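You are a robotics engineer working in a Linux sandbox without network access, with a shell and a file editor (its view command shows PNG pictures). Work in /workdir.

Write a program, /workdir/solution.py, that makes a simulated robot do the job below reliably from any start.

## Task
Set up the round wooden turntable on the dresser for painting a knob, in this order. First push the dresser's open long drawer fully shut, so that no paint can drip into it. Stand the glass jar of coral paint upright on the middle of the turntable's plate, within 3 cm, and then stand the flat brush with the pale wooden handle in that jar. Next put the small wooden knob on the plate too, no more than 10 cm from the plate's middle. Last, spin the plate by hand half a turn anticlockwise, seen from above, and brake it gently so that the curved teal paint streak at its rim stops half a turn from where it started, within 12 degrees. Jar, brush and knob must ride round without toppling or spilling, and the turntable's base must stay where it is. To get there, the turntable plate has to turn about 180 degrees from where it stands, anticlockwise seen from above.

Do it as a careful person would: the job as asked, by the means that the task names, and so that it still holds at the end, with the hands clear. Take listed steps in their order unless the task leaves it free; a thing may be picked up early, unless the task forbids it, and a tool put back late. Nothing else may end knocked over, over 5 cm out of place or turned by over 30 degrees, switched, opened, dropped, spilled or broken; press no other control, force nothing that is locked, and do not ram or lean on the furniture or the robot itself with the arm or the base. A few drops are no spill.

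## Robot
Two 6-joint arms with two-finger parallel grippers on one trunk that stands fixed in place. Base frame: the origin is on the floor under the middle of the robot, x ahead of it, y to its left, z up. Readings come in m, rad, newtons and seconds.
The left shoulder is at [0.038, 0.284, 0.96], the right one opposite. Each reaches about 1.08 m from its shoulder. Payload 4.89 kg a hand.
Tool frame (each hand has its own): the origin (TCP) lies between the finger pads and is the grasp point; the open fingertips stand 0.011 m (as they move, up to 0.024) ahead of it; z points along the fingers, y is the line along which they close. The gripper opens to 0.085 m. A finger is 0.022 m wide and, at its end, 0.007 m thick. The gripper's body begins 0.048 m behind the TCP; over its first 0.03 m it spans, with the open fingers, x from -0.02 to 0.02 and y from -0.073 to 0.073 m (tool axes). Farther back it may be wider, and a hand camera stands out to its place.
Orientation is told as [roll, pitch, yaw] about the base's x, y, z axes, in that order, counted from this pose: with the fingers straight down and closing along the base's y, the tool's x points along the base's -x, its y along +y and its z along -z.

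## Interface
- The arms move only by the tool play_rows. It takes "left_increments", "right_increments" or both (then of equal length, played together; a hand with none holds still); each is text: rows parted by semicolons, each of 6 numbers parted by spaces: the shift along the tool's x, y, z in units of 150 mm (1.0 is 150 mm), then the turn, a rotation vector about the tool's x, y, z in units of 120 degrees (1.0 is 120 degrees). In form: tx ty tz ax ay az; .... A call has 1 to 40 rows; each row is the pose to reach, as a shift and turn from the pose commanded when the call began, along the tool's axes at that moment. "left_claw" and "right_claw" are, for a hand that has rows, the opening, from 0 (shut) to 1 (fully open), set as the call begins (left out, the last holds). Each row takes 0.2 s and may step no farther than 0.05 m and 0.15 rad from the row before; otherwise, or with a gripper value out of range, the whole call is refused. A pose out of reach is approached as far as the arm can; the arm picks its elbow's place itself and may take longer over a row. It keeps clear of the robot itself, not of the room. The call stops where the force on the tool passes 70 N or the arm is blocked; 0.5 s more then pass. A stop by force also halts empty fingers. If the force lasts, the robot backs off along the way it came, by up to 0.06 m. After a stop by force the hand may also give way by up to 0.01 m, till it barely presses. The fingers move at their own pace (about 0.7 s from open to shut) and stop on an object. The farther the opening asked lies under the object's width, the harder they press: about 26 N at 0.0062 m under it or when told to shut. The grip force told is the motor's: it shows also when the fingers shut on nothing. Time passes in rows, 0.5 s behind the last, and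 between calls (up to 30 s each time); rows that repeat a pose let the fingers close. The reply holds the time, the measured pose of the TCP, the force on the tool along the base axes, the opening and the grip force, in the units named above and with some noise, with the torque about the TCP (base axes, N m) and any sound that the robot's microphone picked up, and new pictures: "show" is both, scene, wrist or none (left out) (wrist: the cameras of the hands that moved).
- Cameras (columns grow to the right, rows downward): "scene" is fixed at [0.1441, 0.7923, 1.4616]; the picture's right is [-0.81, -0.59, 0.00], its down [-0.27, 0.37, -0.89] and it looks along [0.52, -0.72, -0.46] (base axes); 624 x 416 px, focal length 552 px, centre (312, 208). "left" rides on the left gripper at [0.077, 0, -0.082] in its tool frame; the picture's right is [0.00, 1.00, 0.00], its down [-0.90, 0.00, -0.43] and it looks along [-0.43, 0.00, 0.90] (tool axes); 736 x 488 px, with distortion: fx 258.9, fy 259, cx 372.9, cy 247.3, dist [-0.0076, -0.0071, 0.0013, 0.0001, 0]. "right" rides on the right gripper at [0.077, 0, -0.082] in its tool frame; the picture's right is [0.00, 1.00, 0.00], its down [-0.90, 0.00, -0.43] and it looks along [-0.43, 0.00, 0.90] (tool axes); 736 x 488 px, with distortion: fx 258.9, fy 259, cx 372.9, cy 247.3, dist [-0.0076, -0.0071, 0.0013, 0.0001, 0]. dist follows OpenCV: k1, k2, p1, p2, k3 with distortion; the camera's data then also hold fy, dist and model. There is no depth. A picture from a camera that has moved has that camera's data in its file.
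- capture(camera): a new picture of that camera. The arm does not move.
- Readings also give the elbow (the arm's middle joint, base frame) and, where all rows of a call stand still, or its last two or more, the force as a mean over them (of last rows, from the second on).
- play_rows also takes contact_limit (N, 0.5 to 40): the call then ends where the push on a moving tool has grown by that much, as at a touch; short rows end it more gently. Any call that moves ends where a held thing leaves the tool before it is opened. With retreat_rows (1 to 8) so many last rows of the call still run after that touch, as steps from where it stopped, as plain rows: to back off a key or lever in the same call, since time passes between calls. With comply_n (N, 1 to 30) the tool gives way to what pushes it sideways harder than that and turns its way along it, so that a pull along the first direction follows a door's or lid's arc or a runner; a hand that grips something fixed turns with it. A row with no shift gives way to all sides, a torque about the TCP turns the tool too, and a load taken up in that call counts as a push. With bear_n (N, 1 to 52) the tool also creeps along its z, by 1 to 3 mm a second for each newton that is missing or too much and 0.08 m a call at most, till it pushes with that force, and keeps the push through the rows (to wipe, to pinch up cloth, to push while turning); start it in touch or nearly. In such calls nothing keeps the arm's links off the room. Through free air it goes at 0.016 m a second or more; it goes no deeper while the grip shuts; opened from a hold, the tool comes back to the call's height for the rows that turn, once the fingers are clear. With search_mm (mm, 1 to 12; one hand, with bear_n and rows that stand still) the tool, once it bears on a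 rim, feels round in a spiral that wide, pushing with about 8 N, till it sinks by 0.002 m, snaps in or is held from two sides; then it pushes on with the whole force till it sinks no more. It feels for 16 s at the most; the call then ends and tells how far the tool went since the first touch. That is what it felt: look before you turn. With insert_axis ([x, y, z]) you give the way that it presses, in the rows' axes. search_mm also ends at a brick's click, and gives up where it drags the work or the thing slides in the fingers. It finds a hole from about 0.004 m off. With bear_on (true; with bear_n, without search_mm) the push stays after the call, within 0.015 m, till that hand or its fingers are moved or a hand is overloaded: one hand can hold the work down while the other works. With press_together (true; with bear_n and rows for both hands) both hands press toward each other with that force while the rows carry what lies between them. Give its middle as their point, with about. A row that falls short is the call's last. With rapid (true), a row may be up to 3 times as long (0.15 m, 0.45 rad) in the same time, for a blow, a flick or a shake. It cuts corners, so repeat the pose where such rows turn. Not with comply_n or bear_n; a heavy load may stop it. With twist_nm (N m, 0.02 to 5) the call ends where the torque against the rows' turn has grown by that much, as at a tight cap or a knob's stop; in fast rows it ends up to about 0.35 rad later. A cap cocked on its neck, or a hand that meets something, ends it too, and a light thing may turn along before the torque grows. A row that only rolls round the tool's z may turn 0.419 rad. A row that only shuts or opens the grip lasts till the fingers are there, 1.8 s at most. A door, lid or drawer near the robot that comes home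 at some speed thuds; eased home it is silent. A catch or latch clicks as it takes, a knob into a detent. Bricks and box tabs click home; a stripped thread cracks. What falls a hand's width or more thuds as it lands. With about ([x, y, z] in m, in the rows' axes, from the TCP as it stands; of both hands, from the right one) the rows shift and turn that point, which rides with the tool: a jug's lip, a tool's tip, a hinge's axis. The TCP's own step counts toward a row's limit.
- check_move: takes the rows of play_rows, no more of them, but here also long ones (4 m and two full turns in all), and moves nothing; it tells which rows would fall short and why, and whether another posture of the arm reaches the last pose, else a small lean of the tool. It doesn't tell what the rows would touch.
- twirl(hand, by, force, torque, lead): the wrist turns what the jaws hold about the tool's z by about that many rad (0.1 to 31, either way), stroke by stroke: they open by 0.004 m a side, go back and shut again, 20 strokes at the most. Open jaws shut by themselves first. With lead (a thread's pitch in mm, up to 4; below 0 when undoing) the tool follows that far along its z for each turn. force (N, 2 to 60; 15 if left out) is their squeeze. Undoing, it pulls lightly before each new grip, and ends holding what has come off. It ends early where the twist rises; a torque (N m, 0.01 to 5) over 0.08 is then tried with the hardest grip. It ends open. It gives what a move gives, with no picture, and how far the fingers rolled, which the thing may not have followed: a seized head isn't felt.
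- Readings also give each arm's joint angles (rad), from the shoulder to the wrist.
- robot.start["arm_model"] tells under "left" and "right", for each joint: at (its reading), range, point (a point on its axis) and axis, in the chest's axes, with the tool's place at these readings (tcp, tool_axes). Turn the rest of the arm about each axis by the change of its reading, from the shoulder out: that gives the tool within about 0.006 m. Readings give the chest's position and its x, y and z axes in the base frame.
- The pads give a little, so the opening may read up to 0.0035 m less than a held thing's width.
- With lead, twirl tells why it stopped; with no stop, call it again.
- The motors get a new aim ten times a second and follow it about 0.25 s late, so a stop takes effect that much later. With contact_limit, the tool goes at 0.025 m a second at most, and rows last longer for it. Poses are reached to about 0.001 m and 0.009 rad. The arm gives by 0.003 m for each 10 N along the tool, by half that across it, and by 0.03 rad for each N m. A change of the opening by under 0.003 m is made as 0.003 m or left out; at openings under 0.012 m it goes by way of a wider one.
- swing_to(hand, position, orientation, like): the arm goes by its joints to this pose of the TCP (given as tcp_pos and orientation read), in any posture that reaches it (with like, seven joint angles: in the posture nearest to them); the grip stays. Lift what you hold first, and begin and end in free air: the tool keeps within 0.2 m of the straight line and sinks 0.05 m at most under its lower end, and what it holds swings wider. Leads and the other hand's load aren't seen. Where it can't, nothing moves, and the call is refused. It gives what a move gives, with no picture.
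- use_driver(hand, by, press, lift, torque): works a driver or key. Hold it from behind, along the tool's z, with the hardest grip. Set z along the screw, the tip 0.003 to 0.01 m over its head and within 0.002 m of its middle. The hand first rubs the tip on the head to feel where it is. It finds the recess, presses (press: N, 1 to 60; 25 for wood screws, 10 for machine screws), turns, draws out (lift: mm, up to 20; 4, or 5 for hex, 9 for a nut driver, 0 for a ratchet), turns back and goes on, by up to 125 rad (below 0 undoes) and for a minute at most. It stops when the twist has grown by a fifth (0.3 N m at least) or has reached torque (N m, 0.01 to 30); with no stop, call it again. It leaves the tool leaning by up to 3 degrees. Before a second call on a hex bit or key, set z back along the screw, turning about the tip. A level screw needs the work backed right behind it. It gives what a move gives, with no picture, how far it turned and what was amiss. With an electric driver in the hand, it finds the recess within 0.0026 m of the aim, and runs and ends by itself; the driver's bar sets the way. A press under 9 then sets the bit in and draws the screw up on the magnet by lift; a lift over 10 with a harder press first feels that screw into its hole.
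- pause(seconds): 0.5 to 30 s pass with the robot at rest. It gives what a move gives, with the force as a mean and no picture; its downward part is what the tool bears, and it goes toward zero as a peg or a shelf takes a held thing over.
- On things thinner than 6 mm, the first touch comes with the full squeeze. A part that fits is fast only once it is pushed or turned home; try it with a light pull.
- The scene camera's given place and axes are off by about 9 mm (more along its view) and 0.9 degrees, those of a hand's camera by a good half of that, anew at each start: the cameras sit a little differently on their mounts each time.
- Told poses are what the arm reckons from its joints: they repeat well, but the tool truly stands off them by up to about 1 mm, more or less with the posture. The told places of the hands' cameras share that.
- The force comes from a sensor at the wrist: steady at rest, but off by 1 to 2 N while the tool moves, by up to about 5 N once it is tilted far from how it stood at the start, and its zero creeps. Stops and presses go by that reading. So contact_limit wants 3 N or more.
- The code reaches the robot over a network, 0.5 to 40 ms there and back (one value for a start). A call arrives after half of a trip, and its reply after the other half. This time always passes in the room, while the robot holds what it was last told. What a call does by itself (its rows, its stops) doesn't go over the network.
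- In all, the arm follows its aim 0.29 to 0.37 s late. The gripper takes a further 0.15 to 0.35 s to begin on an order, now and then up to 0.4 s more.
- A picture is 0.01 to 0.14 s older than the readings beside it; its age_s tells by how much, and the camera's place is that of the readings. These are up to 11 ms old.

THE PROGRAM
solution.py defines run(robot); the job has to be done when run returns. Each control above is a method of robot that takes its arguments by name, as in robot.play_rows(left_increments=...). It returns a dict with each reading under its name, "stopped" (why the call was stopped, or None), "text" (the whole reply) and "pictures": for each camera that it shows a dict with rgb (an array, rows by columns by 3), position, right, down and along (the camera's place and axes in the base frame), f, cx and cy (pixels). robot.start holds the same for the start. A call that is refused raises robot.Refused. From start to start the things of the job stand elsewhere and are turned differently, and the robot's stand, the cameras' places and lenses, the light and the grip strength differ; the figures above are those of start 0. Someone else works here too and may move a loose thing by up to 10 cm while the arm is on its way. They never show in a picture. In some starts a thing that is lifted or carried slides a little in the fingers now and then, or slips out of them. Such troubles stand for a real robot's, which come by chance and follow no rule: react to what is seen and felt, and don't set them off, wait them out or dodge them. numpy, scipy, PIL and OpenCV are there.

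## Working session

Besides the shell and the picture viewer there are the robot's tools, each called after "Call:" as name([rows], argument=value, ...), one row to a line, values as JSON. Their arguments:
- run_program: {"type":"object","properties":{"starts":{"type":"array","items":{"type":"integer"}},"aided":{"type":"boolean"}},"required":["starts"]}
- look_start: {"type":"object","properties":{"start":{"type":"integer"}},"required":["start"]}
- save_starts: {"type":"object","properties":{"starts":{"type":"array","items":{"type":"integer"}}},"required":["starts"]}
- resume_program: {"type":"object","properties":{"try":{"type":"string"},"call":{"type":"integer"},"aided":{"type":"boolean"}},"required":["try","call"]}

Start 0 reads:
time: 0.0
left_tcp_pos: [0.4168, 0.2267, 1.2762]
left_orientation: [0.0, -0.004, 0.0]
left_contact_force: [0.0, 0.0, 0.0]
left_moment: [0.0, 0.0, 0.0]
left_opening: 0.0851
left_gripper_force: 0.1
left_joint angles: [0.161, -0.197, 0.0, 1.4, 1.204, 1.571, 0.159]
left_elbow: [-0.023, 0.4258, 1.3769]
right_tcp_pos: [0.3749, -0.0982, 1.2851]
right_orientation: [0.0, 0.0, 0.0]
right_contact_force: [0.0, 0.0, 0.0]
right_moment: [0.0, 0.0, 0.0]
right_opening: 0.0851
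right_gripper_force: 0.0
right_joint angles: [0.494, -0.082, 0.0, 1.278, 1.196, 1.571, 0.494]
right_elbow: [0.026, -0.4302, 1.3841]
chest position: [-0.0002, -0.0, 0.96]
chest axes: [[1.0, -0.0002, 0.0], [0.0002, 1.0, 0.0], [0.0, 0.0, 1.0]]
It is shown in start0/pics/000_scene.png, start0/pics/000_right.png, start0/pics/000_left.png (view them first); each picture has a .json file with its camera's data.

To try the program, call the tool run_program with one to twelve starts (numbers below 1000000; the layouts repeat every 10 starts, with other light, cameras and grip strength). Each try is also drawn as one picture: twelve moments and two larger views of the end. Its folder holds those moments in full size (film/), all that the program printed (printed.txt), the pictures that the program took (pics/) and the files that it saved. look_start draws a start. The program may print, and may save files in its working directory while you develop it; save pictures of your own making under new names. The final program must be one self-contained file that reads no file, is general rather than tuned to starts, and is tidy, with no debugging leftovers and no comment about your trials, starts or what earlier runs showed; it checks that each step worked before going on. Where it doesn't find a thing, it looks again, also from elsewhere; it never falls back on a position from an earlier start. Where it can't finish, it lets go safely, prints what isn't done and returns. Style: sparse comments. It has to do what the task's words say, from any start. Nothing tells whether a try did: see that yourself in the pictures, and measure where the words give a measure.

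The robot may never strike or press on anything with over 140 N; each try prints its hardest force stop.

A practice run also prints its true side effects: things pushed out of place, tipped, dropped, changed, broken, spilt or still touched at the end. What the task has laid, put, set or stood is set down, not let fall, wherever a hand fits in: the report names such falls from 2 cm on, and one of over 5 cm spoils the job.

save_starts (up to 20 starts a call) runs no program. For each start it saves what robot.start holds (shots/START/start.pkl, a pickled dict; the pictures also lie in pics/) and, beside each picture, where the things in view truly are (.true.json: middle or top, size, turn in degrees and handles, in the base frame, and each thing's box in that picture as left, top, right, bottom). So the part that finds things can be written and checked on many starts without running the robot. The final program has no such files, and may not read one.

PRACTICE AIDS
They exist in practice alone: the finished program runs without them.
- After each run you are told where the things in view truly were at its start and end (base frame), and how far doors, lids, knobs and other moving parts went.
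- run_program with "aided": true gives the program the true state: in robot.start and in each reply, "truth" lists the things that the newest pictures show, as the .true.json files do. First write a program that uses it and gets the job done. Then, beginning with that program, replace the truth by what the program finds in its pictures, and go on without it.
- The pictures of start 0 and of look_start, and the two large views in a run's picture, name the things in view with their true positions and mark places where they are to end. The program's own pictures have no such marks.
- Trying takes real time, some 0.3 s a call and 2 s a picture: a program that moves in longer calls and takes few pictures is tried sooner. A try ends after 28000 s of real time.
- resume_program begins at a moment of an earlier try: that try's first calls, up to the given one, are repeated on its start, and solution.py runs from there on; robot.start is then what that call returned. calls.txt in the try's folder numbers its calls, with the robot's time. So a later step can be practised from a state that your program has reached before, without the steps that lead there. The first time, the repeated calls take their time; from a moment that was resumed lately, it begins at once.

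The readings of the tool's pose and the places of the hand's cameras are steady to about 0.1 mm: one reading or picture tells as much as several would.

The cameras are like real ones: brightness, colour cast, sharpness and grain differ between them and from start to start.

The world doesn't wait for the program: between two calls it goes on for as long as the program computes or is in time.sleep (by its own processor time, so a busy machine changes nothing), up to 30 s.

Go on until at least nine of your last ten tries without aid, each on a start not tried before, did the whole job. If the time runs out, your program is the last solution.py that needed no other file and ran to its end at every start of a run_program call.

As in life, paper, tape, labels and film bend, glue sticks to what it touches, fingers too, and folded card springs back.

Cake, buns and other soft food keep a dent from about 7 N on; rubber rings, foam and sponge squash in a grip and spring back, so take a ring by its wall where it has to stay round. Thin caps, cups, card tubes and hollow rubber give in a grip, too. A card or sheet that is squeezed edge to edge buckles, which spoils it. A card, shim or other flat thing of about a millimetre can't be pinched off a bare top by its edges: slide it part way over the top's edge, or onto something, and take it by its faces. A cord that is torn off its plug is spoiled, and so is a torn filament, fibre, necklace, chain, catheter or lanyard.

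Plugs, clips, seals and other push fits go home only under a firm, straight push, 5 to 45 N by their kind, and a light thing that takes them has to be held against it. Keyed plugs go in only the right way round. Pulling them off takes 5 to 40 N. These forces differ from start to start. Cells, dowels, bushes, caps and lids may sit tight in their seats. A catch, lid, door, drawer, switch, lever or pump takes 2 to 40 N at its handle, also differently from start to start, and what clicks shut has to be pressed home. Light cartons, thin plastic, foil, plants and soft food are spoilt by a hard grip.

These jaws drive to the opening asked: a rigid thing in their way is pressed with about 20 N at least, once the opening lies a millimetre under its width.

```bash
cd /workdir; ls -laR . | head -50; cat start0/pics/*.json; nproc; free -g; python3 -c "import cv2, numpy, scipy; print(cv2.__version__, numpy.__version__, scipy.__version__)"
```

```text
.:
total 16
drwxr-xr-x  4 agent agent 4096 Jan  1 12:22 .
drwxr-xr-x 22 root  root  4096 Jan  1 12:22 ..
drwxr-xr-x  2 agent agent 4096 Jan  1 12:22 pics
drwxr-xr-x  3 agent agent 4096 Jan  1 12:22 start0

./pics:
total 8
drwxr-xr-x 2 agent agent 4096 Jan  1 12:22 .
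drwxr-xr-x 4 agent agent 4096 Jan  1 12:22 ..

./start0:
total 12
drwxr-xr-x 3 agent agent 4096 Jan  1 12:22 .
drwxr-xr-x 4 agent agent 4096 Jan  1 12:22 ..
drwxr-xr-x 2 agent agent 4096 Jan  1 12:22 pics

./start0/pics:
total 1396
drwxr-xr-x 2 agent agent   4096 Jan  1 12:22 .
drwxr-xr-x 3 agent agent   4096 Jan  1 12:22 ..
-rw-r--r-- 1 agent agent    270 Jan  1  1970 000_left.json
-rw-r--r-- 1 agent agent 474960 Jan  1  1970 000_left.png
-rw-r--r-- 1 agent agent    274 Jan  1  1970 000_right.json
-rw-r--r-- 1 agent agent 452233 Jan  1  1970 000_right.png
-rw-r--r-- 1 agent agent    199 Jan  1  1970 000_scene.json
-rw-r--r-- 1 agent agent 475393 Jan  1  1970 000_scene.png
{"position": [0.34, 0.2268, 1.3567], "right": [0.0017, 1.0, 0.0015], "down": [0.901, -0.0022, 0.4339], "along": [0.4339, 0.0005, -0.901], "f": 258.9, "cx": 372.9, "cy": 247.3, "fy": 259.0, "dist": [-0.0076, -0.0071, 0.0013, 0.0001, 0], "model": "radial", "age_s": 0.035}{"position": [0.2992, -0.0977, 1.3652], "right": [0.001, 1.0, 0.0019], "down": [0.9023, -0.0018, 0.4311], "along": [0.4311, 0.0014, -0.9023], "f": 258.9, "cx": 372.9, "cy": 247.3, "fy": 259.0, "dist": [-0.0076, -0.0071, 0.0013, 0.0001, 0], "model": "radial", "age_s": 0.049}{"position": [0.1441, 0.7923, 1.4616], "right": [-0.8101, -0.5863, 0.0], "down": [-0.2692, 0.3719, -0.8884], "along": [0.5208, -0.7197, -0.4591], "f": 551.8, "cx": 312.0, "cy": 208.0, "age_s": 0.022}2
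               total        used        free      shared  buff/cache   available
Mem:               3           0           3           0           0           3
Swap:              0           0           0
4.12.0 2.3.5 1.16.1
```

View /workdir/start0/pics/000_scene.png

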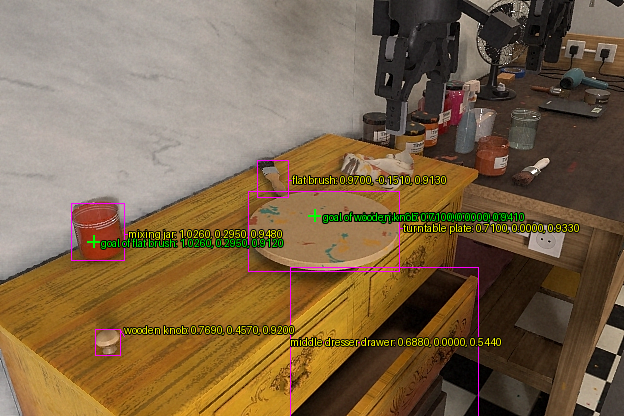

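View /workdir/start0/pics/000_right.png

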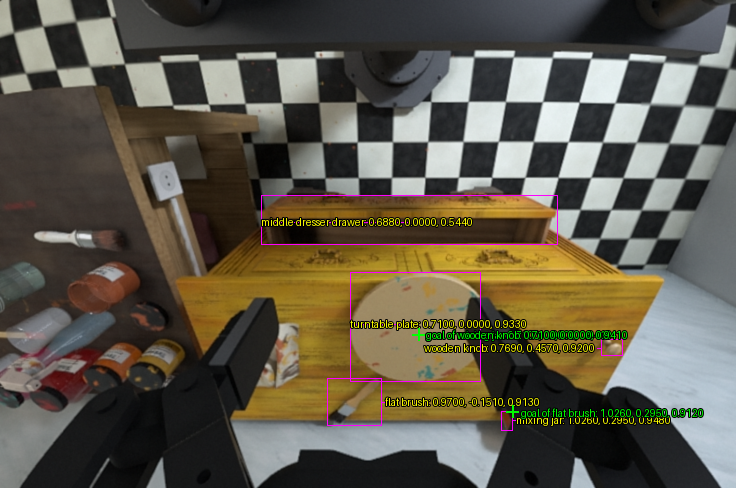

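View /workdir/start0/pics/000_left.png

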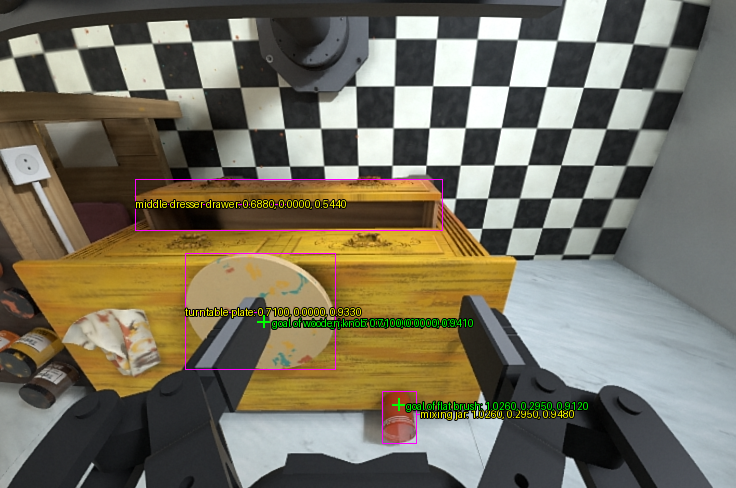

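Call:
save_starts(starts=[0,1,2,3,4,5,6,7,8,9,10,11,12,13,14,15,16,17,18,19])

```text
shots/0: start.pkl, pics/000_scene.true.json, pics/000_right.true.json, pics/000_left.true.json
shots/1: start.pkl, pics/000_scene.true.json, pics/000_right.true.json, pics/000_left.true.json
shots/2: start.pkl, pics/000_scene.true.json, pics/000_right.true.json, pics/000_left.true.json
shots/3: start.pkl, pics/000_scene.true.json, pics/000_right.true.json, pics/000_left.true.json
shots/4: start.pkl, pics/000_scene.true.json, pics/000_right.true.json, pics/000_left.true.json
shots/5: start.pkl, pics/000_scene.true.json, pics/000_right.true.json, pics/000_left.true.json
shots/6: start.pkl, pics/000_scene.true.json, pics/000_right.true.json, pics/000_left.true.json
shots/7: start.pkl, pics/000_scene.true.json, pics/000_right.true.json, pics/000_left.true.json
shots/8: start.pkl, pics/000_scene.true.json, pics/000_right.true.json, pics/000_left.true.json
shots/9: start.pkl, pics/000_scene.true.json, pics/000_right.true.json, pics/000_left.true.json
shots/10: start.pkl, pics/000_scene.true.json, pics/000_right.true.json, pics/000_left.true.json
shots/11: start.pkl, pics/000_scene.true.json, pics/000_right.true.json, pics/000_left.true.json
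shots/12: start.pkl, pics/000_scene.true.json, pics/000_right.true.json, pics/000_left.true.json
shots/13: start.pkl, pics/000_scene.true.json, pics/000_right.true.json, pics/000_left.true.json
shots/14: start.pkl, pics/000_scene.true.json, pics/000_right.true.json, pics/000_left.true.json
shots/15: start.pkl, pics/000_scene.true.json, pics/000_right.true.json, pics/000_left.true.json
shots/16: start.pkl, pics/000_scene.true.json, pics/000_right.true.json, pics/000_left.true.json
shots/17: start.pkl, pics/000_scene.true.json, pics/000_right.true.json, pics/000_left.true.json
shots/18: start.pkl, pics/000_scene.true.json, pics/000_right.true.json, pics/000_left.true.json
shots/19: start.pkl, pics/000_scene.true.json, pics/000_right.true.json, pics/000_left.true.json
```

```bash
cd /workdir; ls shots/0 shots/0/pics; cat shots/0/pics/*.true.json; python3 -c "
import pickle
s=pickle.load(open('shots/0/start.pkl','rb'))
for k,v in s.items():
    if k=='pictures':
        for c,p in v.items():
            print(c,{a:(b if a!='rgb' else b.shape) for a,b in p.items()})
    else: print(k,':',v)
"
```

```text
shots/0:
pics
start.pkl

shots/0/pics:
000_left.json
000_left.png
000_left.true.json
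000_right.json
000_right.png
000_right.true.json
000_scene.json
000_scene.png
000_scene.true.json
{"time_s": 0.0, "things": [{"name": "middle dresser drawer", "centre": [0.688, 0.0, 0.544], "handles": [[0.503, -0.224, 0.538], [0.503, 0.224, 0.538]], "moves": "slides", "axis": [-1.0, 0.0, 0.0], "now": 0.1, "shut_open": [0.0, 0.3], "box": [135, 179, 442, 230]}, {"name": "mixing jar", "centre": [1.026, 0.295, 0.948], "size": [0.084, 0.082, 0.085], "yaw": 147.0, "tilt": 0, "foot_top_z": [0.905, 0.99], "box": [382, 391, 416, 443]}, {"name": "turntable", "top": [0.71, 0.0, 0.941], "size": [0.21, 0.21], "yaw": -90.0}, {"name": "flat brush", "centre": [0.97, -0.151, 0.913], "size": [0.214, 0.041, 0.016], "yaw": -37.0, "tilt": 0, "foot_top_z": [0.905, 0.921]}, {"name": "wooden knob", "centre": [0.769, 0.457, 0.92], "size": [0.034, 0.034, 0.03], "yaw": -159.0, "tilt": 0, "foot_top_z": [0.905, 0.935]}, {"name": "turntable plate", "centre": [0.71, 0.0, 0.933], "moves": "turns", "axis": [0.0, 0.0, 1.0], "pivot": [0.71, 0.0, 0.905], "now": -0.0, "shut_open": [0.0, 360.0], "box": [185, 253, 335, 369]}]}{"time_s": 0.0, "things": [{"name": "middle dresser drawer", "centre": [0.688, 0.0, 0.544], "handles": [[0.503, -0.224, 0.538], [0.503, 0.224, 0.538]], "moves": "slides", "axis": [-1.0, 0.0, 0.0], "now": 0.1, "shut_open": [0.0, 0.3], "box": [261, 195, 557, 244]}, {"name": "mixing jar", "centre": [1.026, 0.295, 0.948], "size": [0.084, 0.082, 0.085], "yaw": 147.0, "tilt": 0, "foot_top_z": [0.905, 0.99], "box": [501, 411, 512, 430]}, {"name": "turntable", "top": [0.71, 0.0, 0.941], "size": [0.21, 0.21], "yaw": -90.0}, {"name": "flat brush", "centre": [0.97, -0.151, 0.913], "size": [0.214, 0.041, 0.016], "yaw": -37.0, "tilt": 0, "foot_top_z": [0.905, 0.921], "box": [327, 378, 381, 425]}, {"name":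 "wooden knob", "centre": [0.769, 0.457, 0.92], "size": [0.034, 0.034, 0.03], "yaw": -159.0, "tilt": 0, "foot_top_z": [0.905, 0.935], "box": [601, 339, 622, 355]}, {"name": "turntable plate", "centre": [0.71, 0.0, 0.933], "moves": "turns", "axis": [0.0, 0.0, 1.0], "pivot": [0.71, 0.0, 0.905], "now": -0.0, "shut_open": [0.0, 360.0], "box": [350, 272, 480, 381]}]}{"time_s": 0.0, "things": [{"name": "middle dresser drawer", "centre": [0.688, 0.0, 0.544], "handles": [[0.503, -0.224, 0.538], [0.503, 0.224, 0.538]], "moves": "slides", "axis": [-1.0, 0.0, 0.0], "now": 0.1, "shut_open": [0.0, 0.3], "box": [290, 267, 478, 416]}, {"name": "mixing jar", "centre": [1.026, 0.295, 0.948], "size": [0.084, 0.082, 0.085], "yaw": 147.0, "tilt": 0, "foot_top_z": [0.905, 0.99], "box": [71, 203, 124, 260]}, {"name": "turntable", "top": [0.71, 0.0, 0.941], "size": [0.21, 0.21], "yaw": -90.0}, {"name": "flat brush", "centre": [0.97, -0.151, 0.913], "size": [0.214, 0.041, 0.016], "yaw": -37.0, "tilt": 0, "foot_top_z": [0.905, 0.921], "box": [257, 160, 288, 197]}, {"name": "wooden knob", "centre": [0.769, 0.457, 0.92], "size": [0.034, 0.034, 0.03], "yaw": -159.0, "tilt": 0, "foot_top_z": [0.905, 0.935], "box": [95, 329, 120, 355]}, {"name": "turntable plate", "centre": [0.71, 0.0, 0.933], "moves": "turns", "axis": [0.0, 0.0, 1.0], "pivot": [0.71, 0.0, 0.905], "now": -0.0, "shut_open": [0.0, 360.0], "box": [248, 191, 399, 271]}]}stopped : None
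text : time: 0.0
left_tcp_pos: [0.4168, 0.2267, 1.2762]
left_orientation: [0.0, -0.004, 0.0]
left_contact_force: [0.0, 0.0, 0.0]
left_moment: [0.0, 0.0, 0.0]
left_opening: 0.0851
left_gripper_force: 0.1
left_joint angles: [0.161, -0.197, 0.0, 1.4, 1.204, 1.571, 0.159]
left_elbow: [-0.023, 0.4258, 1.3769]
right_tcp_pos: [0.3749, -0.0982, 1.2851]
right_orientation: [0.0, 0.0, 0.0]
right_contact_force: [0.0, 0.0, 0.0]
right_moment: [0.0, 0.0, 0.0]
right_opening: 0.0851
right_gripper_force: 0.0
right_joint angles: [0.494, -0.082, 0.0, 1.278, 1.196, 1.571, 0.494]
right_elbow: [0.026, -0.4302, 1.3841]
chest position: [-0.0002, -0.0, 0.96]
chest axes: [[1.0, -0.0002, 0.0], [0.0002, 1.0, 0.0], [0.0, 0.0, 1.0]]
time : 0.0
left_tcp_pos : [0.4168, 0.2267, 1.2762]
left_orientation : [0.0, -0.004, 0.0]
left_contact_force : [0.0, 0.0, 0.0]
left_moment : [0.0, 0.0, 0.0]
left_opening : 0.0851
left_gripper_force : 0.1
left_joint angles : [0.161, -0.197, 0.0, 1.4, 1.204, 1.571, 0.159]
left_elbow : [-0.023, 0.4258, 1.3769]
right_tcp_pos : [0.3749, -0.0982, 1.2851]
right_orientation : [0.0, 0.0, 0.0]
right_contact_force : [0.0, 0.0, 0.0]
right_moment : [0.0, 0.0, 0.0]
right_opening : 0.0851
right_gripper_force : 0.0
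right_joint angles : [0.494, -0.082, 0.0, 1.278, 1.196, 1.571, 0.494]
right_elbow : [0.026, -0.4302, 1.3841]
chest position : [-0.0002, -0.0, 0.96]
chest axes : [[1.0, -0.0002, 0.0], [0.0002, 1.0, 0.0], [0.0, 0.0, 1.0]]
scene {'position': array([0.1441, 0.7923, 1.4616]), 'right': array([-0.8101, -0.5863,  0.    ]), 'down': array([-0.2692,  0.3719, -0.8884]), 'along': array([ 0.5208, -0.7197, -0.4591]), 'f': 551.8, 'cx': 312.0, 'cy': 208.0, 'age_s': 0.022, 'rgb': (416, 624, 3)}
right {'position': array([ 0.2992, -0.0977,  1.3652]), 'right': array([0.001 , 1.    , 0.0019]), 'down': array([ 0.9023, -0.0018,  0.4311]), 'along': array([ 0.4311,  0.0014, -0.9023]), 'f': 258.9, 'cx': 372.9, 'cy': 247.3, 'fy': 259.0, 'dist': array([-0.0076, -0.0071,  0.0013,  0.0001,  0.    ]), 'model': 'radial', 'age_s': 0.049, 'rgb': (488, 736, 3)}
left {'position': array([0.34  , 0.2268, 1.3567]), 'right': array([0.0017, 1.    , 0.0015]), 'down': array([ 0.901 , -0.0022,  0.4339]), 'along': array([ 4.339e-01,  5.000e-04, -9.010e-01]), 'f': 258.9, 'cx': 372.9, 'cy': 247.3, 'fy': 259.0, 'dist': array([-0.0076, -0.0071,  0.0013,  0.0001,  0.    ]), 'model': 'radial', 'age_s': 0.035, 'rgb': (488, 736, 3)}
arm_model : {'left': {'at': [0.15987, -0.19722, 0.0, 1.3994, 1.20498, 1.57132, 0.15935], 'range': [[-2.96706, 2.96706], [-1.65806, 1.95477], [0.0, 0.0], [0.03491, 2.86234], [-1.15192, 4.76475], [-2.96706, 2.96706], [-3.05433, 3.05433]], 'point': [[0.06, 0.42, 0.0], [0.038, 0.2838, 0.0], [0.038, 0.2838, 0.0], [-0.0233, 0.4264, 0.4168], [0.3377, 0.3681, 0.558], [0.3174, 0.2427, 0.558], [0.4164, 0.2268, 0.4583]], 'axis': [[0.0, 0.0, -1.0], [0.1593, 0.9872, 0.0], [0.0, 0.0, 0.0], [0.1593, 0.9872, 0.0], [-0.1593, -0.9872, 0.0], [0.9872, -0.1593, 0.0027], [-0.0028, -0.0002, 1.0]], 'slides': [False, False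, False, False, False, False, False], 'tcp': [0.4168, 0.2268, 0.3162], 'tool_axes': [[-1.0, 0.0005, -0.0028], [0.0005, 1.0, 0.0002], [0.0028, 0.0002, -1.0]]}, 'right': {'at': [0.49358, -0.08203, 0.0, 1.27845, 1.19625, 1.5701, 0.49358], 'range': [[-2.96706, 2.96706], [-1.65806, 1.95477], [0.0, 0.0], [0.03491, 2.86234], [-1.15192, 4.76475], [-2.96706, 2.96706], [-3.05433, 3.05433]], 'point': [[0.06, -0.42, 0.0], [-0.0054, -0.2985, 0.0], [-0.0054, -0.2985, 0.0], [0.026, -0.4303, 0.4236], [0.3473, -0.2575, 0.5669], [0.2871, -0.1456, 0.5669], [0.3752, -0.0982, 0.4669]], 'axis': [[0.0, 0.0, 1.0], [-0.4738, 0.8806, 0.0], [0.0, 0.0, 0.0], [-0.4738, 0.8806, 0.0], [0.4738, -0.8806, 0.0], [-0.8806, -0.4738, 0.0001], [-0.0005, 0.0006, -1.0]], 'slides': [False, False, False, False, False, False, False], 'tcp': [0.3751, -0.0981, 0.3249], 'tool_axes': [[-1.0, -0.0001, 0.0005], [-0.0001, 1.0, 0.0006], [-0.0005, 0.0006, -1.0]]}}
```

```bash
cd /workdir; python3 -c "
import pickle, json, numpy as np
for i in range(20):
    s=pickle.load(open(f'shots/{i}/start.pkl','rb'))
    th={}
    for c in ['scene','left','right']:
        for t in json.load(open(f'shots/{i}/pics/000_{c}.true.json'))['things']:
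            t.pop('box',None); th[t['name']]=t
    print('---',i, s['left_tcp_pos'], s['right_tcp_pos'], s['chest position'], s['pictures']['scene']['position'], s['pictures']['scene']['along'], s['pictures']['scene']['f'],s['pictures']['left']['f'])
    for n,t in sorted(th.items()): print('   ',n,{k:v for k,v in t.items() if k not in('name','moves','shut_open','tilt')})
"
python3 -c "
from PIL import Image
for cam in ['scene','left','right']:
  for k in range(2):
    ims=[Image.open(f'/workdir/shots/{i}/pics/000_{cam}.png') for i in range(k*6,k*6+6)]
    w,h=ims[0].size
    M=Image.new('RGB',(w*2,h*3))
    for j,im in enumerate(ims): M.paste(im,((j%2)*w,(j//2)*h))
    M.save(f'/tmp/m_{cam}{k}.png')
"
```

```text
--- 0 [0.4168, 0.2267, 1.2762] [0.3749, -0.0982, 1.2851] [-0.0002, -0.0, 0.96] [0.1441 0.7923 1.4616] [ 0.5208 -0.7197 -0.4591] 551.8 258.9
    flat brush {'centre': [0.97, -0.151, 0.913], 'size': [0.214, 0.041, 0.016], 'yaw': -37.0, 'foot_top_z': [0.905, 0.921]}
    middle dresser drawer {'centre': [0.688, 0.0, 0.544], 'handles': [[0.503, -0.224, 0.538], [0.503, 0.224, 0.538]], 'axis': [-1.0, 0.0, 0.0], 'now': 0.1}
    mixing jar {'centre': [1.026, 0.295, 0.948], 'size': [0.084, 0.082, 0.085], 'yaw': 147.0, 'foot_top_z': [0.905, 0.99]}
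    turntable {'top': [0.71, 0.0, 0.941], 'size': [0.21, 0.21], 'yaw': -90.0}
    turntable plate {'centre': [0.71, 0.0, 0.933], 'axis': [0.0, 0.0, 1.0], 'pivot': [0.71, 0.0, 0.905], 'now': -0.0}
    wooden knob {'centre': [0.769, 0.457, 0.92], 'size': [0.034, 0.034, 0.03], 'yaw': -159.0, 'foot_top_z': [0.905, 0.935]}
--- 1 [0.3438, 0.1799, 1.3109] [0.4932, -0.2669, 1.2097] [0.0, -0.0001, 0.9601] [0.1052 0.5976 1.5066] [ 0.5904 -0.6115 -0.5268] 517.4 258.9
    flat brush {'centre': [0.902, -0.049, 0.913], 'size': [0.214, 0.041, 0.016], 'yaw': -71.0, 'foot_top_z': [0.905, 0.921]}
    middle dresser drawer {'centre': [0.688, -0.05, 0.544], 'handles': [[0.503, -0.274, 0.538], [0.503, 0.174, 0.538]], 'axis': [-1.0, 0.0, 0.0], 'now': 0.1}
    mixing jar {'centre': [0.947, 0.307, 0.948], 'size': [0.084, 0.082, 0.085], 'yaw': 175.0, 'foot_top_z': [0.905, 0.99]}
    turntable {'top': [0.71, -0.05, 0.941], 'size': [0.21, 0.21], 'yaw': -90.0}
    turntable plate {'centre': [0.71, -0.05, 0.933], 'axis': [0.0, 0.0, 1.0], 'pivot': [0.71, -0.05, 0.905], 'now': -0.0}
    wooden knob {'centre': [0.887, 0.108, 0.92], 'size': [0.034, 0.034, 0.03], 'yaw': -32.0, 'foot_top_z': [0.905, 0.935]}
--- 2 [0.3505, 0.1646, 1.2932] [0.4384, -0.1818, 1.2613] [0.0001, -0.0, 0.9601] [0.0788 0.661  1.5057] [ 0.6418 -0.5826 -0.4987] 511.0 258.9
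    flat brush {'centre': [0.87, -0.179, 0.913], 'size': [0.214, 0.041, 0.016], 'yaw': -16.0, 'foot_top_z': [0.905, 0.921]}
    middle dresser drawer {'centre': [0.738, 0.0, 0.544], 'handles': [[0.553, -0.224, 0.538], [0.553, 0.224, 0.538]], 'axis': [-1.0, 0.0, 0.0], 'now': 0.1}
    mixing jar {'centre': [0.871, 0.457, 0.948], 'size': [0.084, 0.082, 0.085], 'yaw': -95.0, 'foot_top_z': [0.905, 0.99]}
    turntable {'top': [0.76, 0.0, 0.941], 'size': [0.21, 0.21], 'yaw': -90.0}
    turntable plate {'centre': [0.76, 0.0, 0.933], 'axis': [0.0, 0.0, 1.0], 'pivot': [0.76, 0.0, 0.905], 'now': -0.0}
    wooden knob {'centre': [0.684, 0.327, 0.92], 'size': [0.034, 0.034, 0.03], 'yaw': -23.0, 'foot_top_z': [0.905, 0.935]}
--- 3 [0.4269, 0.2073, 1.2462] [0.4533, -0.1391, 1.2388] [0.0001, 0.0002, 0.96] [0.1328 0.8375 1.3825] [ 0.5623 -0.7264 -0.3952] 544.0 258.9
    flat brush {'centre': [0.812, -0.23, 0.913], 'size': [0.214, 0.041, 0.016], 'yaw': 0.0, 'foot_top_z': [0.905, 0.921]}
    middle dresser drawer {'centre': [0.738, 0.0, 0.544], 'handles': [[0.553, -0.224, 0.538], [0.553, 0.224, 0.538]], 'axis': [-1.0, 0.0, 0.0], 'now': 0.1}
    mixing jar {'centre': [0.833, 0.479, 0.948], 'size': [0.084, 0.082, 0.085], 'yaw': 74.0, 'foot_top_z': [0.905, 0.99]}
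    turntable {'top': [0.76, 0.0, 0.941], 'size': [0.21, 0.21], 'yaw': -90.0}
    turntable plate {'centre': [0.76, 0.0, 0.933], 'axis': [0.0, 0.0, 1.0], 'pivot': [0.76, 0.0, 0.905], 'now': -0.0}
    wooden knob {'centre': [0.755, 0.226, 0.92], 'size': [0.034, 0.034, 0.03], 'yaw': 65.0, 'foot_top_z': [0.905, 0.935]}
--- 4 [0.4736, 0.3002, 1.2045] [0.3739, -0.1057, 1.2704] [-0.0001, -0.0002, 0.9599] [0.1386 0.867  1.4126] [ 0.5108 -0.7373 -0.4421] 561.5 258.9
    flat brush {'centre': [0.713, -0.146, 0.913], 'size': [0.214, 0.041, 0.016], 'yaw': 0.0, 'foot_top_z': [0.905, 0.921]}
    middle dresser drawer {'centre': [0.688, 0.05, 0.544], 'handles': [[0.503, -0.174, 0.538], [0.503, 0.274, 0.538]], 'axis': [-1.0, 0.0, 0.0], 'now': 0.1}
    mixing jar {'centre': [0.674, 0.35, 0.948], 'size': [0.084, 0.082, 0.085], 'yaw': 131.0, 'foot_top_z': [0.905, 0.99]}
    turntable {'top': [0.71, 0.05, 0.941], 'size': [0.21, 0.21], 'yaw': -90.0}
    turntable plate {'centre': [0.71, 0.05, 0.933], 'axis': [0.0, 0.0, 1.0], 'pivot': [0.71, 0.05, 0.905], 'now': -0.0}
    wooden knob {'centre': [0.745, 0.509, 0.92], 'size': [0.034, 0.034, 0.03], 'yaw': -63.0, 'foot_top_z': [0.905, 0.935]}
--- 5 [0.5016, 0.25, 1.2284] [0.3733, -0.1071, 1.2519] [-0.0001, -0.0001, 0.96] [0.1028 1.4857 1.717 ] [ 0.366  -0.8241 -0.4324] 571.5 258.9
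    flat brush {'centre': [0.998, -0.147, 0.913], 'size': [0.214, 0.041, 0.016], 'yaw': 163.0, 'foot_top_z': [0.905, 0.921]}
    middle dresser drawer {'centre': [0.738, 0.0, 0.544], 'handles': [[0.553, -0.224, 0.538], [0.553, 0.224, 0.538]], 'axis': [-1.0, 0.0, 0.0], 'now': 0.1}
    mixing jar {'centre': [1.046, 0.356, 0.948], 'size': [0.084, 0.082, 0.085], 'yaw': 51.0, 'foot_top_z': [0.905, 0.99]}
    turntable {'top': [0.76, 0.0, 0.941], 'size': [0.21, 0.21], 'yaw': -90.0}
    turntable plate {'centre': [0.76, 0.0, 0.933], 'axis': [0.0, 0.0, 1.0], 'pivot': [0.76, 0.0, 0.905], 'now': -0.0}
    wooden knob {'centre': [0.764, 0.272, 0.92], 'size': [0.034, 0.034, 0.03], 'yaw': 82.0, 'foot_top_z': [0.905, 0.935]}
--- 6 [0.4648, 0.3129, 1.2711] [0.3782, -0.0871, 1.257] [0.0001, -0.0002, 0.9599] [0.0666 0.6017 1.5582] [ 0.6407 -0.4653 -0.6107] 571.5 258.9
    flat brush {'centre': [0.836, -0.059, 0.913], 'size': [0.214, 0.041, 0.016], 'yaw': -99.0, 'foot_top_z': [0.905, 0.921]}
    middle dresser drawer {'centre': [0.638, 0.0, 0.544], 'handles': [[0.453, -0.224, 0.538], [0.453, 0.224, 0.538]], 'axis': [-1.0, 0.0, 0.0], 'now': 0.1}
    mixing jar {'centre': [0.803, 0.405, 0.948], 'size': [0.084, 0.082, 0.085], 'yaw': 0.0, 'foot_top_z': [0.905, 0.99]}
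    turntable {'top': [0.66, 0.0, 0.941], 'size': [0.21, 0.21], 'yaw': -90.0}
    turntable plate {'centre': [0.66, 0.0, 0.933], 'axis': [0.0, 0.0, 1.0], 'pivot': [0.66, 0.0, 0.905], 'now': -0.0}
    wooden knob {'centre': [0.783, 0.316, 0.92], 'size': [0.034, 0.034, 0.03], 'yaw': 74.0, 'foot_top_z': [0.905, 0.935]}
--- 7 [0.3281, 0.2075, 1.3057] [0.3605, -0.1427, 1.283] [0.0, -0.0, 0.9601] [-0.0881  1.4504  1.8162] [ 0.409  -0.7802 -0.4732] 571.5 258.9
    flat brush {'centre': [0.825, -0.138, 0.913], 'size': [0.214, 0.041, 0.016], 'yaw': 94.0, 'foot_top_z': [0.905, 0.921]}
    middle dresser drawer {'centre': [0.638, 0.0, 0.544], 'handles': [[0.453, -0.224, 0.538], [0.453, 0.224, 0.538]], 'axis': [-1.0, 0.0, 0.0], 'now': 0.1}
    mixing jar {'centre': [0.973, 0.345, 0.948], 'size': [0.084, 0.082, 0.085], 'yaw': 10.0, 'foot_top_z': [0.905, 0.99]}
    turntable {'top': [0.66, 0.0, 0.941], 'size': [0.21, 0.21], 'yaw': -90.0}
    turntable plate {'centre': [0.66, 0.0, 0.933], 'axis': [0.0, 0.0, 1.0], 'pivot': [0.66, 0.0, 0.905], 'now': -0.0}
    wooden knob {'centre': [0.895, 0.436, 0.92], 'size': [0.034, 0.034, 0.03], 'yaw': -37.0, 'foot_top_z': [0.905, 0.935]}
--- 8 [0.5044, 0.2442, 1.2203] [0.3729, -0.107, 1.2524] [0.0001, 0.0001, 0.9601] [0.0581 0.472  1.625 ] [ 0.628  -0.4243 -0.6524] 571.5 258.9
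    flat brush {'centre': [0.721, -0.185, 0.913], 'size': [0.214, 0.041, 0.016], 'yaw': 174.0, 'foot_top_z': [0.905, 0.921]}
    middle dresser drawer {'centre': [0.638, 0.0, 0.544], 'handles': [[0.453, -0.224, 0.538], [0.453, 0.224, 0.538]], 'axis': [-1.0, 0.0, 0.0], 'now': 0.1}
    mixing jar {'centre': [0.705, 0.398, 0.948], 'size': [0.084, 0.082, 0.085], 'yaw': 122.0, 'foot_top_z': [0.905, 0.99]}
    turntable {'top': [0.66, 0.0, 0.941], 'size': [0.21, 0.21], 'yaw': -90.0}
    turntable plate {'centre': [0.66, 0.0, 0.933], 'axis': [0.0, 0.0, 1.0], 'pivot': [0.66, 0.0, 0.905], 'now': -0.0}
    wooden knob {'centre': [0.61, 0.43, 0.92], 'size': [0.034, 0.034, 0.03], 'yaw': 19.0, 'foot_top_z': [0.905, 0.935]}
--- 9 [0.5103, 0.2315, 1.2249] [0.3736, -0.1027, 1.2692] [-0.0002, -0.0001, 0.9598] [-0.0275  0.6292  1.4421] [ 0.7213 -0.4939 -0.4856] 571.5 258.9
    flat brush {'centre': [0.768, -0.227, 0.913], 'size': [0.214, 0.041, 0.016], 'yaw': -9.0, 'foot_top_z': [0.905, 0.921]}
    middle dresser drawer {'centre': [0.688, 0.0, 0.544], 'handles': [[0.503, -0.224, 0.538], [0.503, 0.224, 0.538]], 'axis': [-1.0, 0.0, 0.0], 'now': 0.1}
    mixing jar {'centre': [0.805, 0.236, 0.948], 'size': [0.084, 0.082, 0.085], 'yaw': -132.0, 'foot_top_z': [0.905, 0.99]}
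    turntable {'top': [0.71, 0.0, 0.941], 'size': [0.21, 0.21], 'yaw': -90.0}
    turntable plate {'centre': [0.71, 0.0, 0.933], 'axis': [0.0, 0.0, 1.0], 'pivot': [0.71, 0.0, 0.905], 'now': -0.0}
    wooden knob {'centre': [0.643, 0.463, 0.92], 'size': [0.034, 0.034, 0.03], 'yaw': 59.0, 'foot_top_z': [0.905, 0.935]}
--- 10 [0.4988, 0.2565, 1.2027] [0.4378, -0.1821, 1.2404] [-0.0001, 0.0001, 0.9601] [0.103  0.8029 1.3687] [ 0.5571 -0.731  -0.3939] 538.2 258.9
    flat brush {'centre': [0.97, -0.151, 0.913], 'size': [0.214, 0.041, 0.016], 'yaw': -37.0, 'foot_top_z': [0.905, 0.921]}
    middle dresser drawer {'centre': [0.688, 0.0, 0.544], 'handles': [[0.503, -0.224, 0.538], [0.503, 0.224, 0.538]], 'axis': [-1.0, 0.0, 0.0], 'now': 0.1}
    mixing jar {'centre': [1.026, 0.295, 0.948], 'size': [0.084, 0.082, 0.085], 'yaw': 147.0, 'foot_top_z': [0.905, 0.99]}
    turntable {'top': [0.71, 0.0, 0.941], 'size': [0.21, 0.21], 'yaw': -90.0}
    turntable plate {'centre': [0.71, 0.0, 0.933], 'axis': [0.0, 0.0, 1.0], 'pivot': [0.71, 0.0, 0.905], 'now': -0.0}
    wooden knob {'centre': [0.769, 0.457, 0.92], 'size': [0.034, 0.034, 0.03], 'yaw': -159.0, 'foot_top_z': [0.905, 0.935]}
--- 11 [0.3686, 0.1205, 1.2751] [0.3646, -0.1327, 1.2989] [0.0, -0.0002, 0.9601] [-0.1207  1.1685  1.9589] [ 0.4791 -0.6711 -0.5658] 571.5 258.9
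    flat brush {'centre': [0.902, -0.049, 0.913], 'size': [0.214, 0.041, 0.016], 'yaw': -71.0, 'foot_top_z': [0.905, 0.921]}
    middle dresser drawer {'centre': [0.688, -0.05, 0.544], 'handles': [[0.503, -0.274, 0.538], [0.503, 0.174, 0.538]], 'axis': [-1.0, 0.0, 0.0], 'now': 0.1}
    mixing jar {'centre': [0.947, 0.307, 0.948], 'size': [0.084, 0.082, 0.085], 'yaw': 175.0, 'foot_top_z': [0.905, 0.99]}
    turntable {'top': [0.71, -0.05, 0.941], 'size': [0.21, 0.21], 'yaw': -90.0}
    turntable plate {'centre': [0.71, -0.05, 0.933], 'axis': [0.0, 0.0, 1.0], 'pivot': [0.71, -0.05, 0.905], 'now': -0.0}
    wooden knob {'centre': [0.887, 0.108, 0.92], 'size': [0.034, 0.034, 0.03], 'yaw': -32.0, 'foot_top_z': [0.905, 0.935]}
--- 12 [0.4821, 0.2862, 1.2394] [0.3676, -0.1238, 1.2514] [0.0, -0.0001, 0.96] [ 0.2818 -0.5018  1.5396] [ 0.4921  0.4893 -0.72  ] 288.9 258.9
    flat brush {'centre': [0.87, -0.179, 0.913], 'size': [0.214, 0.041, 0.016], 'yaw': -16.0, 'foot_top_z': [0.905, 0.921]}
    middle dresser drawer {'centre': [0.738, 0.0, 0.544], 'handles': [[0.553, -0.224, 0.538], [0.553, 0.224, 0.538]], 'axis': [-1.0, 0.0, 0.0], 'now': 0.1}
    mixing jar {'centre': [0.871, 0.457, 0.948], 'size': [0.084, 0.082, 0.085], 'yaw': -95.0, 'foot_top_z': [0.905, 0.99]}
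    turntable {'top': [0.76, 0.0, 0.941], 'size': [0.21, 0.21], 'yaw': -90.0}
    turntable plate {'centre': [0.76, 0.0, 0.933], 'axis': [0.0, 0.0, 1.0], 'pivot': [0.76, 0.0, 0.905], 'now': -0.0}
    wooden knob {'centre': [0.684, 0.327, 0.92], 'size': [0.034, 0.034, 0.03], 'yaw': -23.0, 'foot_top_z': [0.905, 0.935]}
--- 13 [0.4203, 0.2205, 1.25] [0.4392, -0.1787, 1.2487] [0.0, 0.0, 0.96] [0.1654 0.7111 1.5496] [ 0.5676 -0.6298 -0.5303] 521.7 258.9
    flat brush {'centre': [0.812, -0.23, 0.913], 'size': [0.214, 0.041, 0.016], 'yaw': 0.0, 'foot_top_z': [0.905, 0.921]}
    middle dresser drawer {'centre': [0.738, 0.0, 0.544], 'handles': [[0.553, -0.224, 0.538], [0.553, 0.224, 0.538]], 'axis': [-1.0, 0.0, 0.0], 'now': 0.1}
    mixing jar {'centre': [0.833, 0.479, 0.948], 'size': [0.084, 0.082, 0.085], 'yaw': 74.0, 'foot_top_z': [0.905, 0.99]}
    turntable {'top': [0.76, 0.0, 0.941], 'size': [0.21, 0.21], 'yaw': -90.0}
    turntable plate {'centre': [0.76, 0.0, 0.933], 'axis': [0.0, 0.0, 1.0], 'pivot': [0.76, 0.0, 0.905], 'now': -0.0}
    wooden knob {'centre': [0.755, 0.226, 0.92], 'size': [0.034, 0.034, 0.03], 'yaw': 65.0, 'foot_top_z': [0.905, 0.935]}
--- 14 [0.4902, 0.2722, 1.2485] [0.3682, -0.1205, 1.2628] [0.0, -0.0001, 0.96] [-0.0915  0.9089  1.773 ] [ 0.5561 -0.5846 -0.5907] 571.5 258.9
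    flat brush {'centre': [0.713, -0.146, 0.913], 'size': [0.214, 0.041, 0.016], 'yaw': 0.0, 'foot_top_z': [0.905, 0.921]}
    middle dresser drawer {'centre': [0.688, 0.05, 0.544], 'handles': [[0.503, -0.174, 0.538], [0.503, 0.274, 0.538]], 'axis': [-1.0, 0.0, 0.0], 'now': 0.1}
    mixing jar {'centre': [0.674, 0.35, 0.948], 'size': [0.084, 0.082, 0.085], 'yaw': 131.0, 'foot_top_z': [0.905, 0.99]}
    turntable {'top': [0.71, 0.05, 0.941], 'size': [0.21, 0.21], 'yaw': -90.0}
    turntable plate {'centre': [0.71, 0.05, 0.933], 'axis': [0.0, 0.0, 1.0], 'pivot': [0.71, 0.05, 0.905], 'now': -0.0}
    wooden knob {'centre': [0.745, 0.509, 0.92], 'size': [0.034, 0.034, 0.03], 'yaw': -63.0, 'foot_top_z': [0.905, 0.935]}
--- 15 [0.4387, 0.1799, 1.2198] [0.5097, -0.2327, 1.2049] [-0.0002, -0.0002, 0.96] [ 0.5076 -0.6469  1.5105] [ 0.2725  0.6979 -0.6623] 330.9 258.9
    flat brush {'centre': [0.998, -0.147, 0.913], 'size': [0.214, 0.041, 0.016], 'yaw': 163.0, 'foot_top_z': [0.905, 0.921]}
    middle dresser drawer {'centre': [0.738, 0.0, 0.544], 'handles': [[0.553, -0.224, 0.538], [0.553, 0.224, 0.538]], 'axis': [-1.0, 0.0, 0.0], 'now': 0.1}
    mixing jar {'centre': [1.046, 0.356, 0.948], 'size': [0.084, 0.082, 0.085], 'yaw': 51.0, 'foot_top_z': [0.905, 0.99]}
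    turntable {'top': [0.76, 0.0, 0.941], 'size': [0.21, 0.21], 'yaw': -90.0}
    turntable plate {'centre': [0.76, 0.0, 0.933], 'axis': [0.0, 0.0, 1.0], 'pivot': [0.76, 0.0, 0.905], 'now': -0.0}
    wooden knob {'centre': [0.764, 0.272, 0.92], 'size': [0.034, 0.034, 0.03], 'yaw': 82.0, 'foot_top_z': [0.905, 0.935]}
--- 16 [0.4161, 0.228, 1.2873] [0.375, -0.0988, 1.2851] [-0.0, -0.0, 0.96] [-0.1212  1.2733  1.9532] [ 0.4177 -0.7182 -0.5565] 571.5 258.9
    flat brush {'centre': [0.836, -0.059, 0.913], 'size': [0.214, 0.041, 0.016], 'yaw': -99.0, 'foot_top_z': [0.905, 0.921]}
    middle dresser drawer {'centre': [0.638, 0.0, 0.544], 'handles': [[0.453, -0.224, 0.538], [0.453, 0.224, 0.538]], 'axis': [-1.0, 0.0, 0.0], 'now': 0.1}
    mixing jar {'centre': [0.803, 0.405, 0.948], 'size': [0.084, 0.082, 0.085], 'yaw': 0.0, 'foot_top_z': [0.905, 0.99]}
    turntable {'top': [0.66, 0.0, 0.941], 'size': [0.21, 0.21], 'yaw': -90.0}
    turntable plate {'centre': [0.66, 0.0, 0.933], 'axis': [0.0, 0.0, 1.0], 'pivot': [0.66, 0.0, 0.905], 'now': -0.0}
    wooden knob {'centre': [0.783, 0.316, 0.92], 'size': [0.034, 0.034, 0.03], 'yaw': 74.0, 'foot_top_z': [0.905, 0.935]}
--- 17 [0.4777, 0.2924, 1.2571] [0.45, -0.1512, 1.2128] [0.0002, -0.0001, 0.96] [0.1042 0.8069 1.4026] [ 0.5482 -0.7083 -0.4447] 488.6 258.9
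    flat brush {'centre': [0.825, -0.138, 0.913], 'size': [0.214, 0.041, 0.016], 'yaw': 94.0, 'foot_top_z': [0.905, 0.921]}
    middle dresser drawer {'centre': [0.638, 0.0, 0.544], 'handles': [[0.453, -0.224, 0.538], [0.453, 0.224, 0.538]], 'axis': [-1.0, 0.0, 0.0], 'now': 0.1}
    mixing jar {'centre': [0.973, 0.345, 0.948], 'size': [0.084, 0.082, 0.085], 'yaw': 10.0, 'foot_top_z': [0.905, 0.99]}
    turntable {'top': [0.66, 0.0, 0.941], 'size': [0.21, 0.21], 'yaw': -90.0}
    turntable plate {'centre': [0.66, 0.0, 0.933], 'axis': [0.0, 0.0, 1.0], 'pivot': [0.66, 0.0, 0.905], 'now': -0.0}
    wooden knob {'centre': [0.895, 0.436, 0.92], 'size': [0.034, 0.034, 0.03], 'yaw': -37.0, 'foot_top_z': [0.905, 0.935]}
--- 18 [0.4029, 0.2505, 1.2924] [0.3582, -0.1479, 1.2804] [-0.0001, 0.0001, 0.9601] [-0.0296  1.0036  1.6643] [ 0.4468 -0.7258 -0.523 ] 571.5 258.9
    flat brush {'centre': [0.721, -0.185, 0.913], 'size': [0.214, 0.041, 0.016], 'yaw': 174.0, 'foot_top_z': [0.905, 0.921]}
    middle dresser drawer {'centre': [0.638, 0.0, 0.544], 'handles': [[0.453, -0.224, 0.538], [0.453, 0.224, 0.538]], 'axis': [-1.0, 0.0, 0.0], 'now': 0.1}
    mixing jar {'centre': [0.705, 0.398, 0.948], 'size': [0.084, 0.082, 0.085], 'yaw': 122.0, 'foot_top_z': [0.905, 0.99]}
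    turntable {'top': [0.66, 0.0, 0.941], 'size': [0.21, 0.21], 'yaw': -90.0}
    turntable plate {'centre': [0.66, 0.0, 0.933], 'axis': [0.0, 0.0, 1.0], 'pivot': [0.66, 0.0, 0.905], 'now': -0.0}
    wooden knob {'centre': [0.61, 0.43, 0.92], 'size': [0.034, 0.034, 0.03], 'yaw': 19.0, 'foot_top_z': [0.905, 0.935]}
--- 19 [0.4366, 0.1855, 1.2658] [0.3529, -0.1613, 1.2958] [-0.0, -0.0003, 0.9601] [ 0.5626 -0.5622  1.587 ] [ 0.0153  0.6997 -0.7143] 338.5 258.9
    flat brush {'centre': [0.768, -0.227, 0.913], 'size': [0.214, 0.041, 0.016], 'yaw': -9.0, 'foot_top_z': [0.905, 0.921]}
    middle dresser drawer {'centre': [0.688, 0.0, 0.544], 'handles': [[0.503, -0.224, 0.538], [0.503, 0.224, 0.538]], 'axis': [-1.0, 0.0, 0.0], 'now': 0.1}
    mixing jar {'centre': [0.805, 0.236, 0.948], 'size': [0.084, 0.082, 0.085], 'yaw': -132.0, 'foot_top_z': [0.905, 0.99]}
    turntable {'top': [0.71, 0.0, 0.941], 'size': [0.21, 0.21], 'yaw': -90.0}
    turntable plate {'centre': [0.71, 0.0, 0.933], 'axis': [0.0, 0.0, 1.0], 'pivot': [0.71, 0.0, 0.905], 'now': -0.0}
    wooden knob {'centre': [0.643, 0.463, 0.92], 'size': [0.034, 0.034, 0.03], 'yaw': 59.0, 'foot_top_z': [0.905, 0.935]}
```

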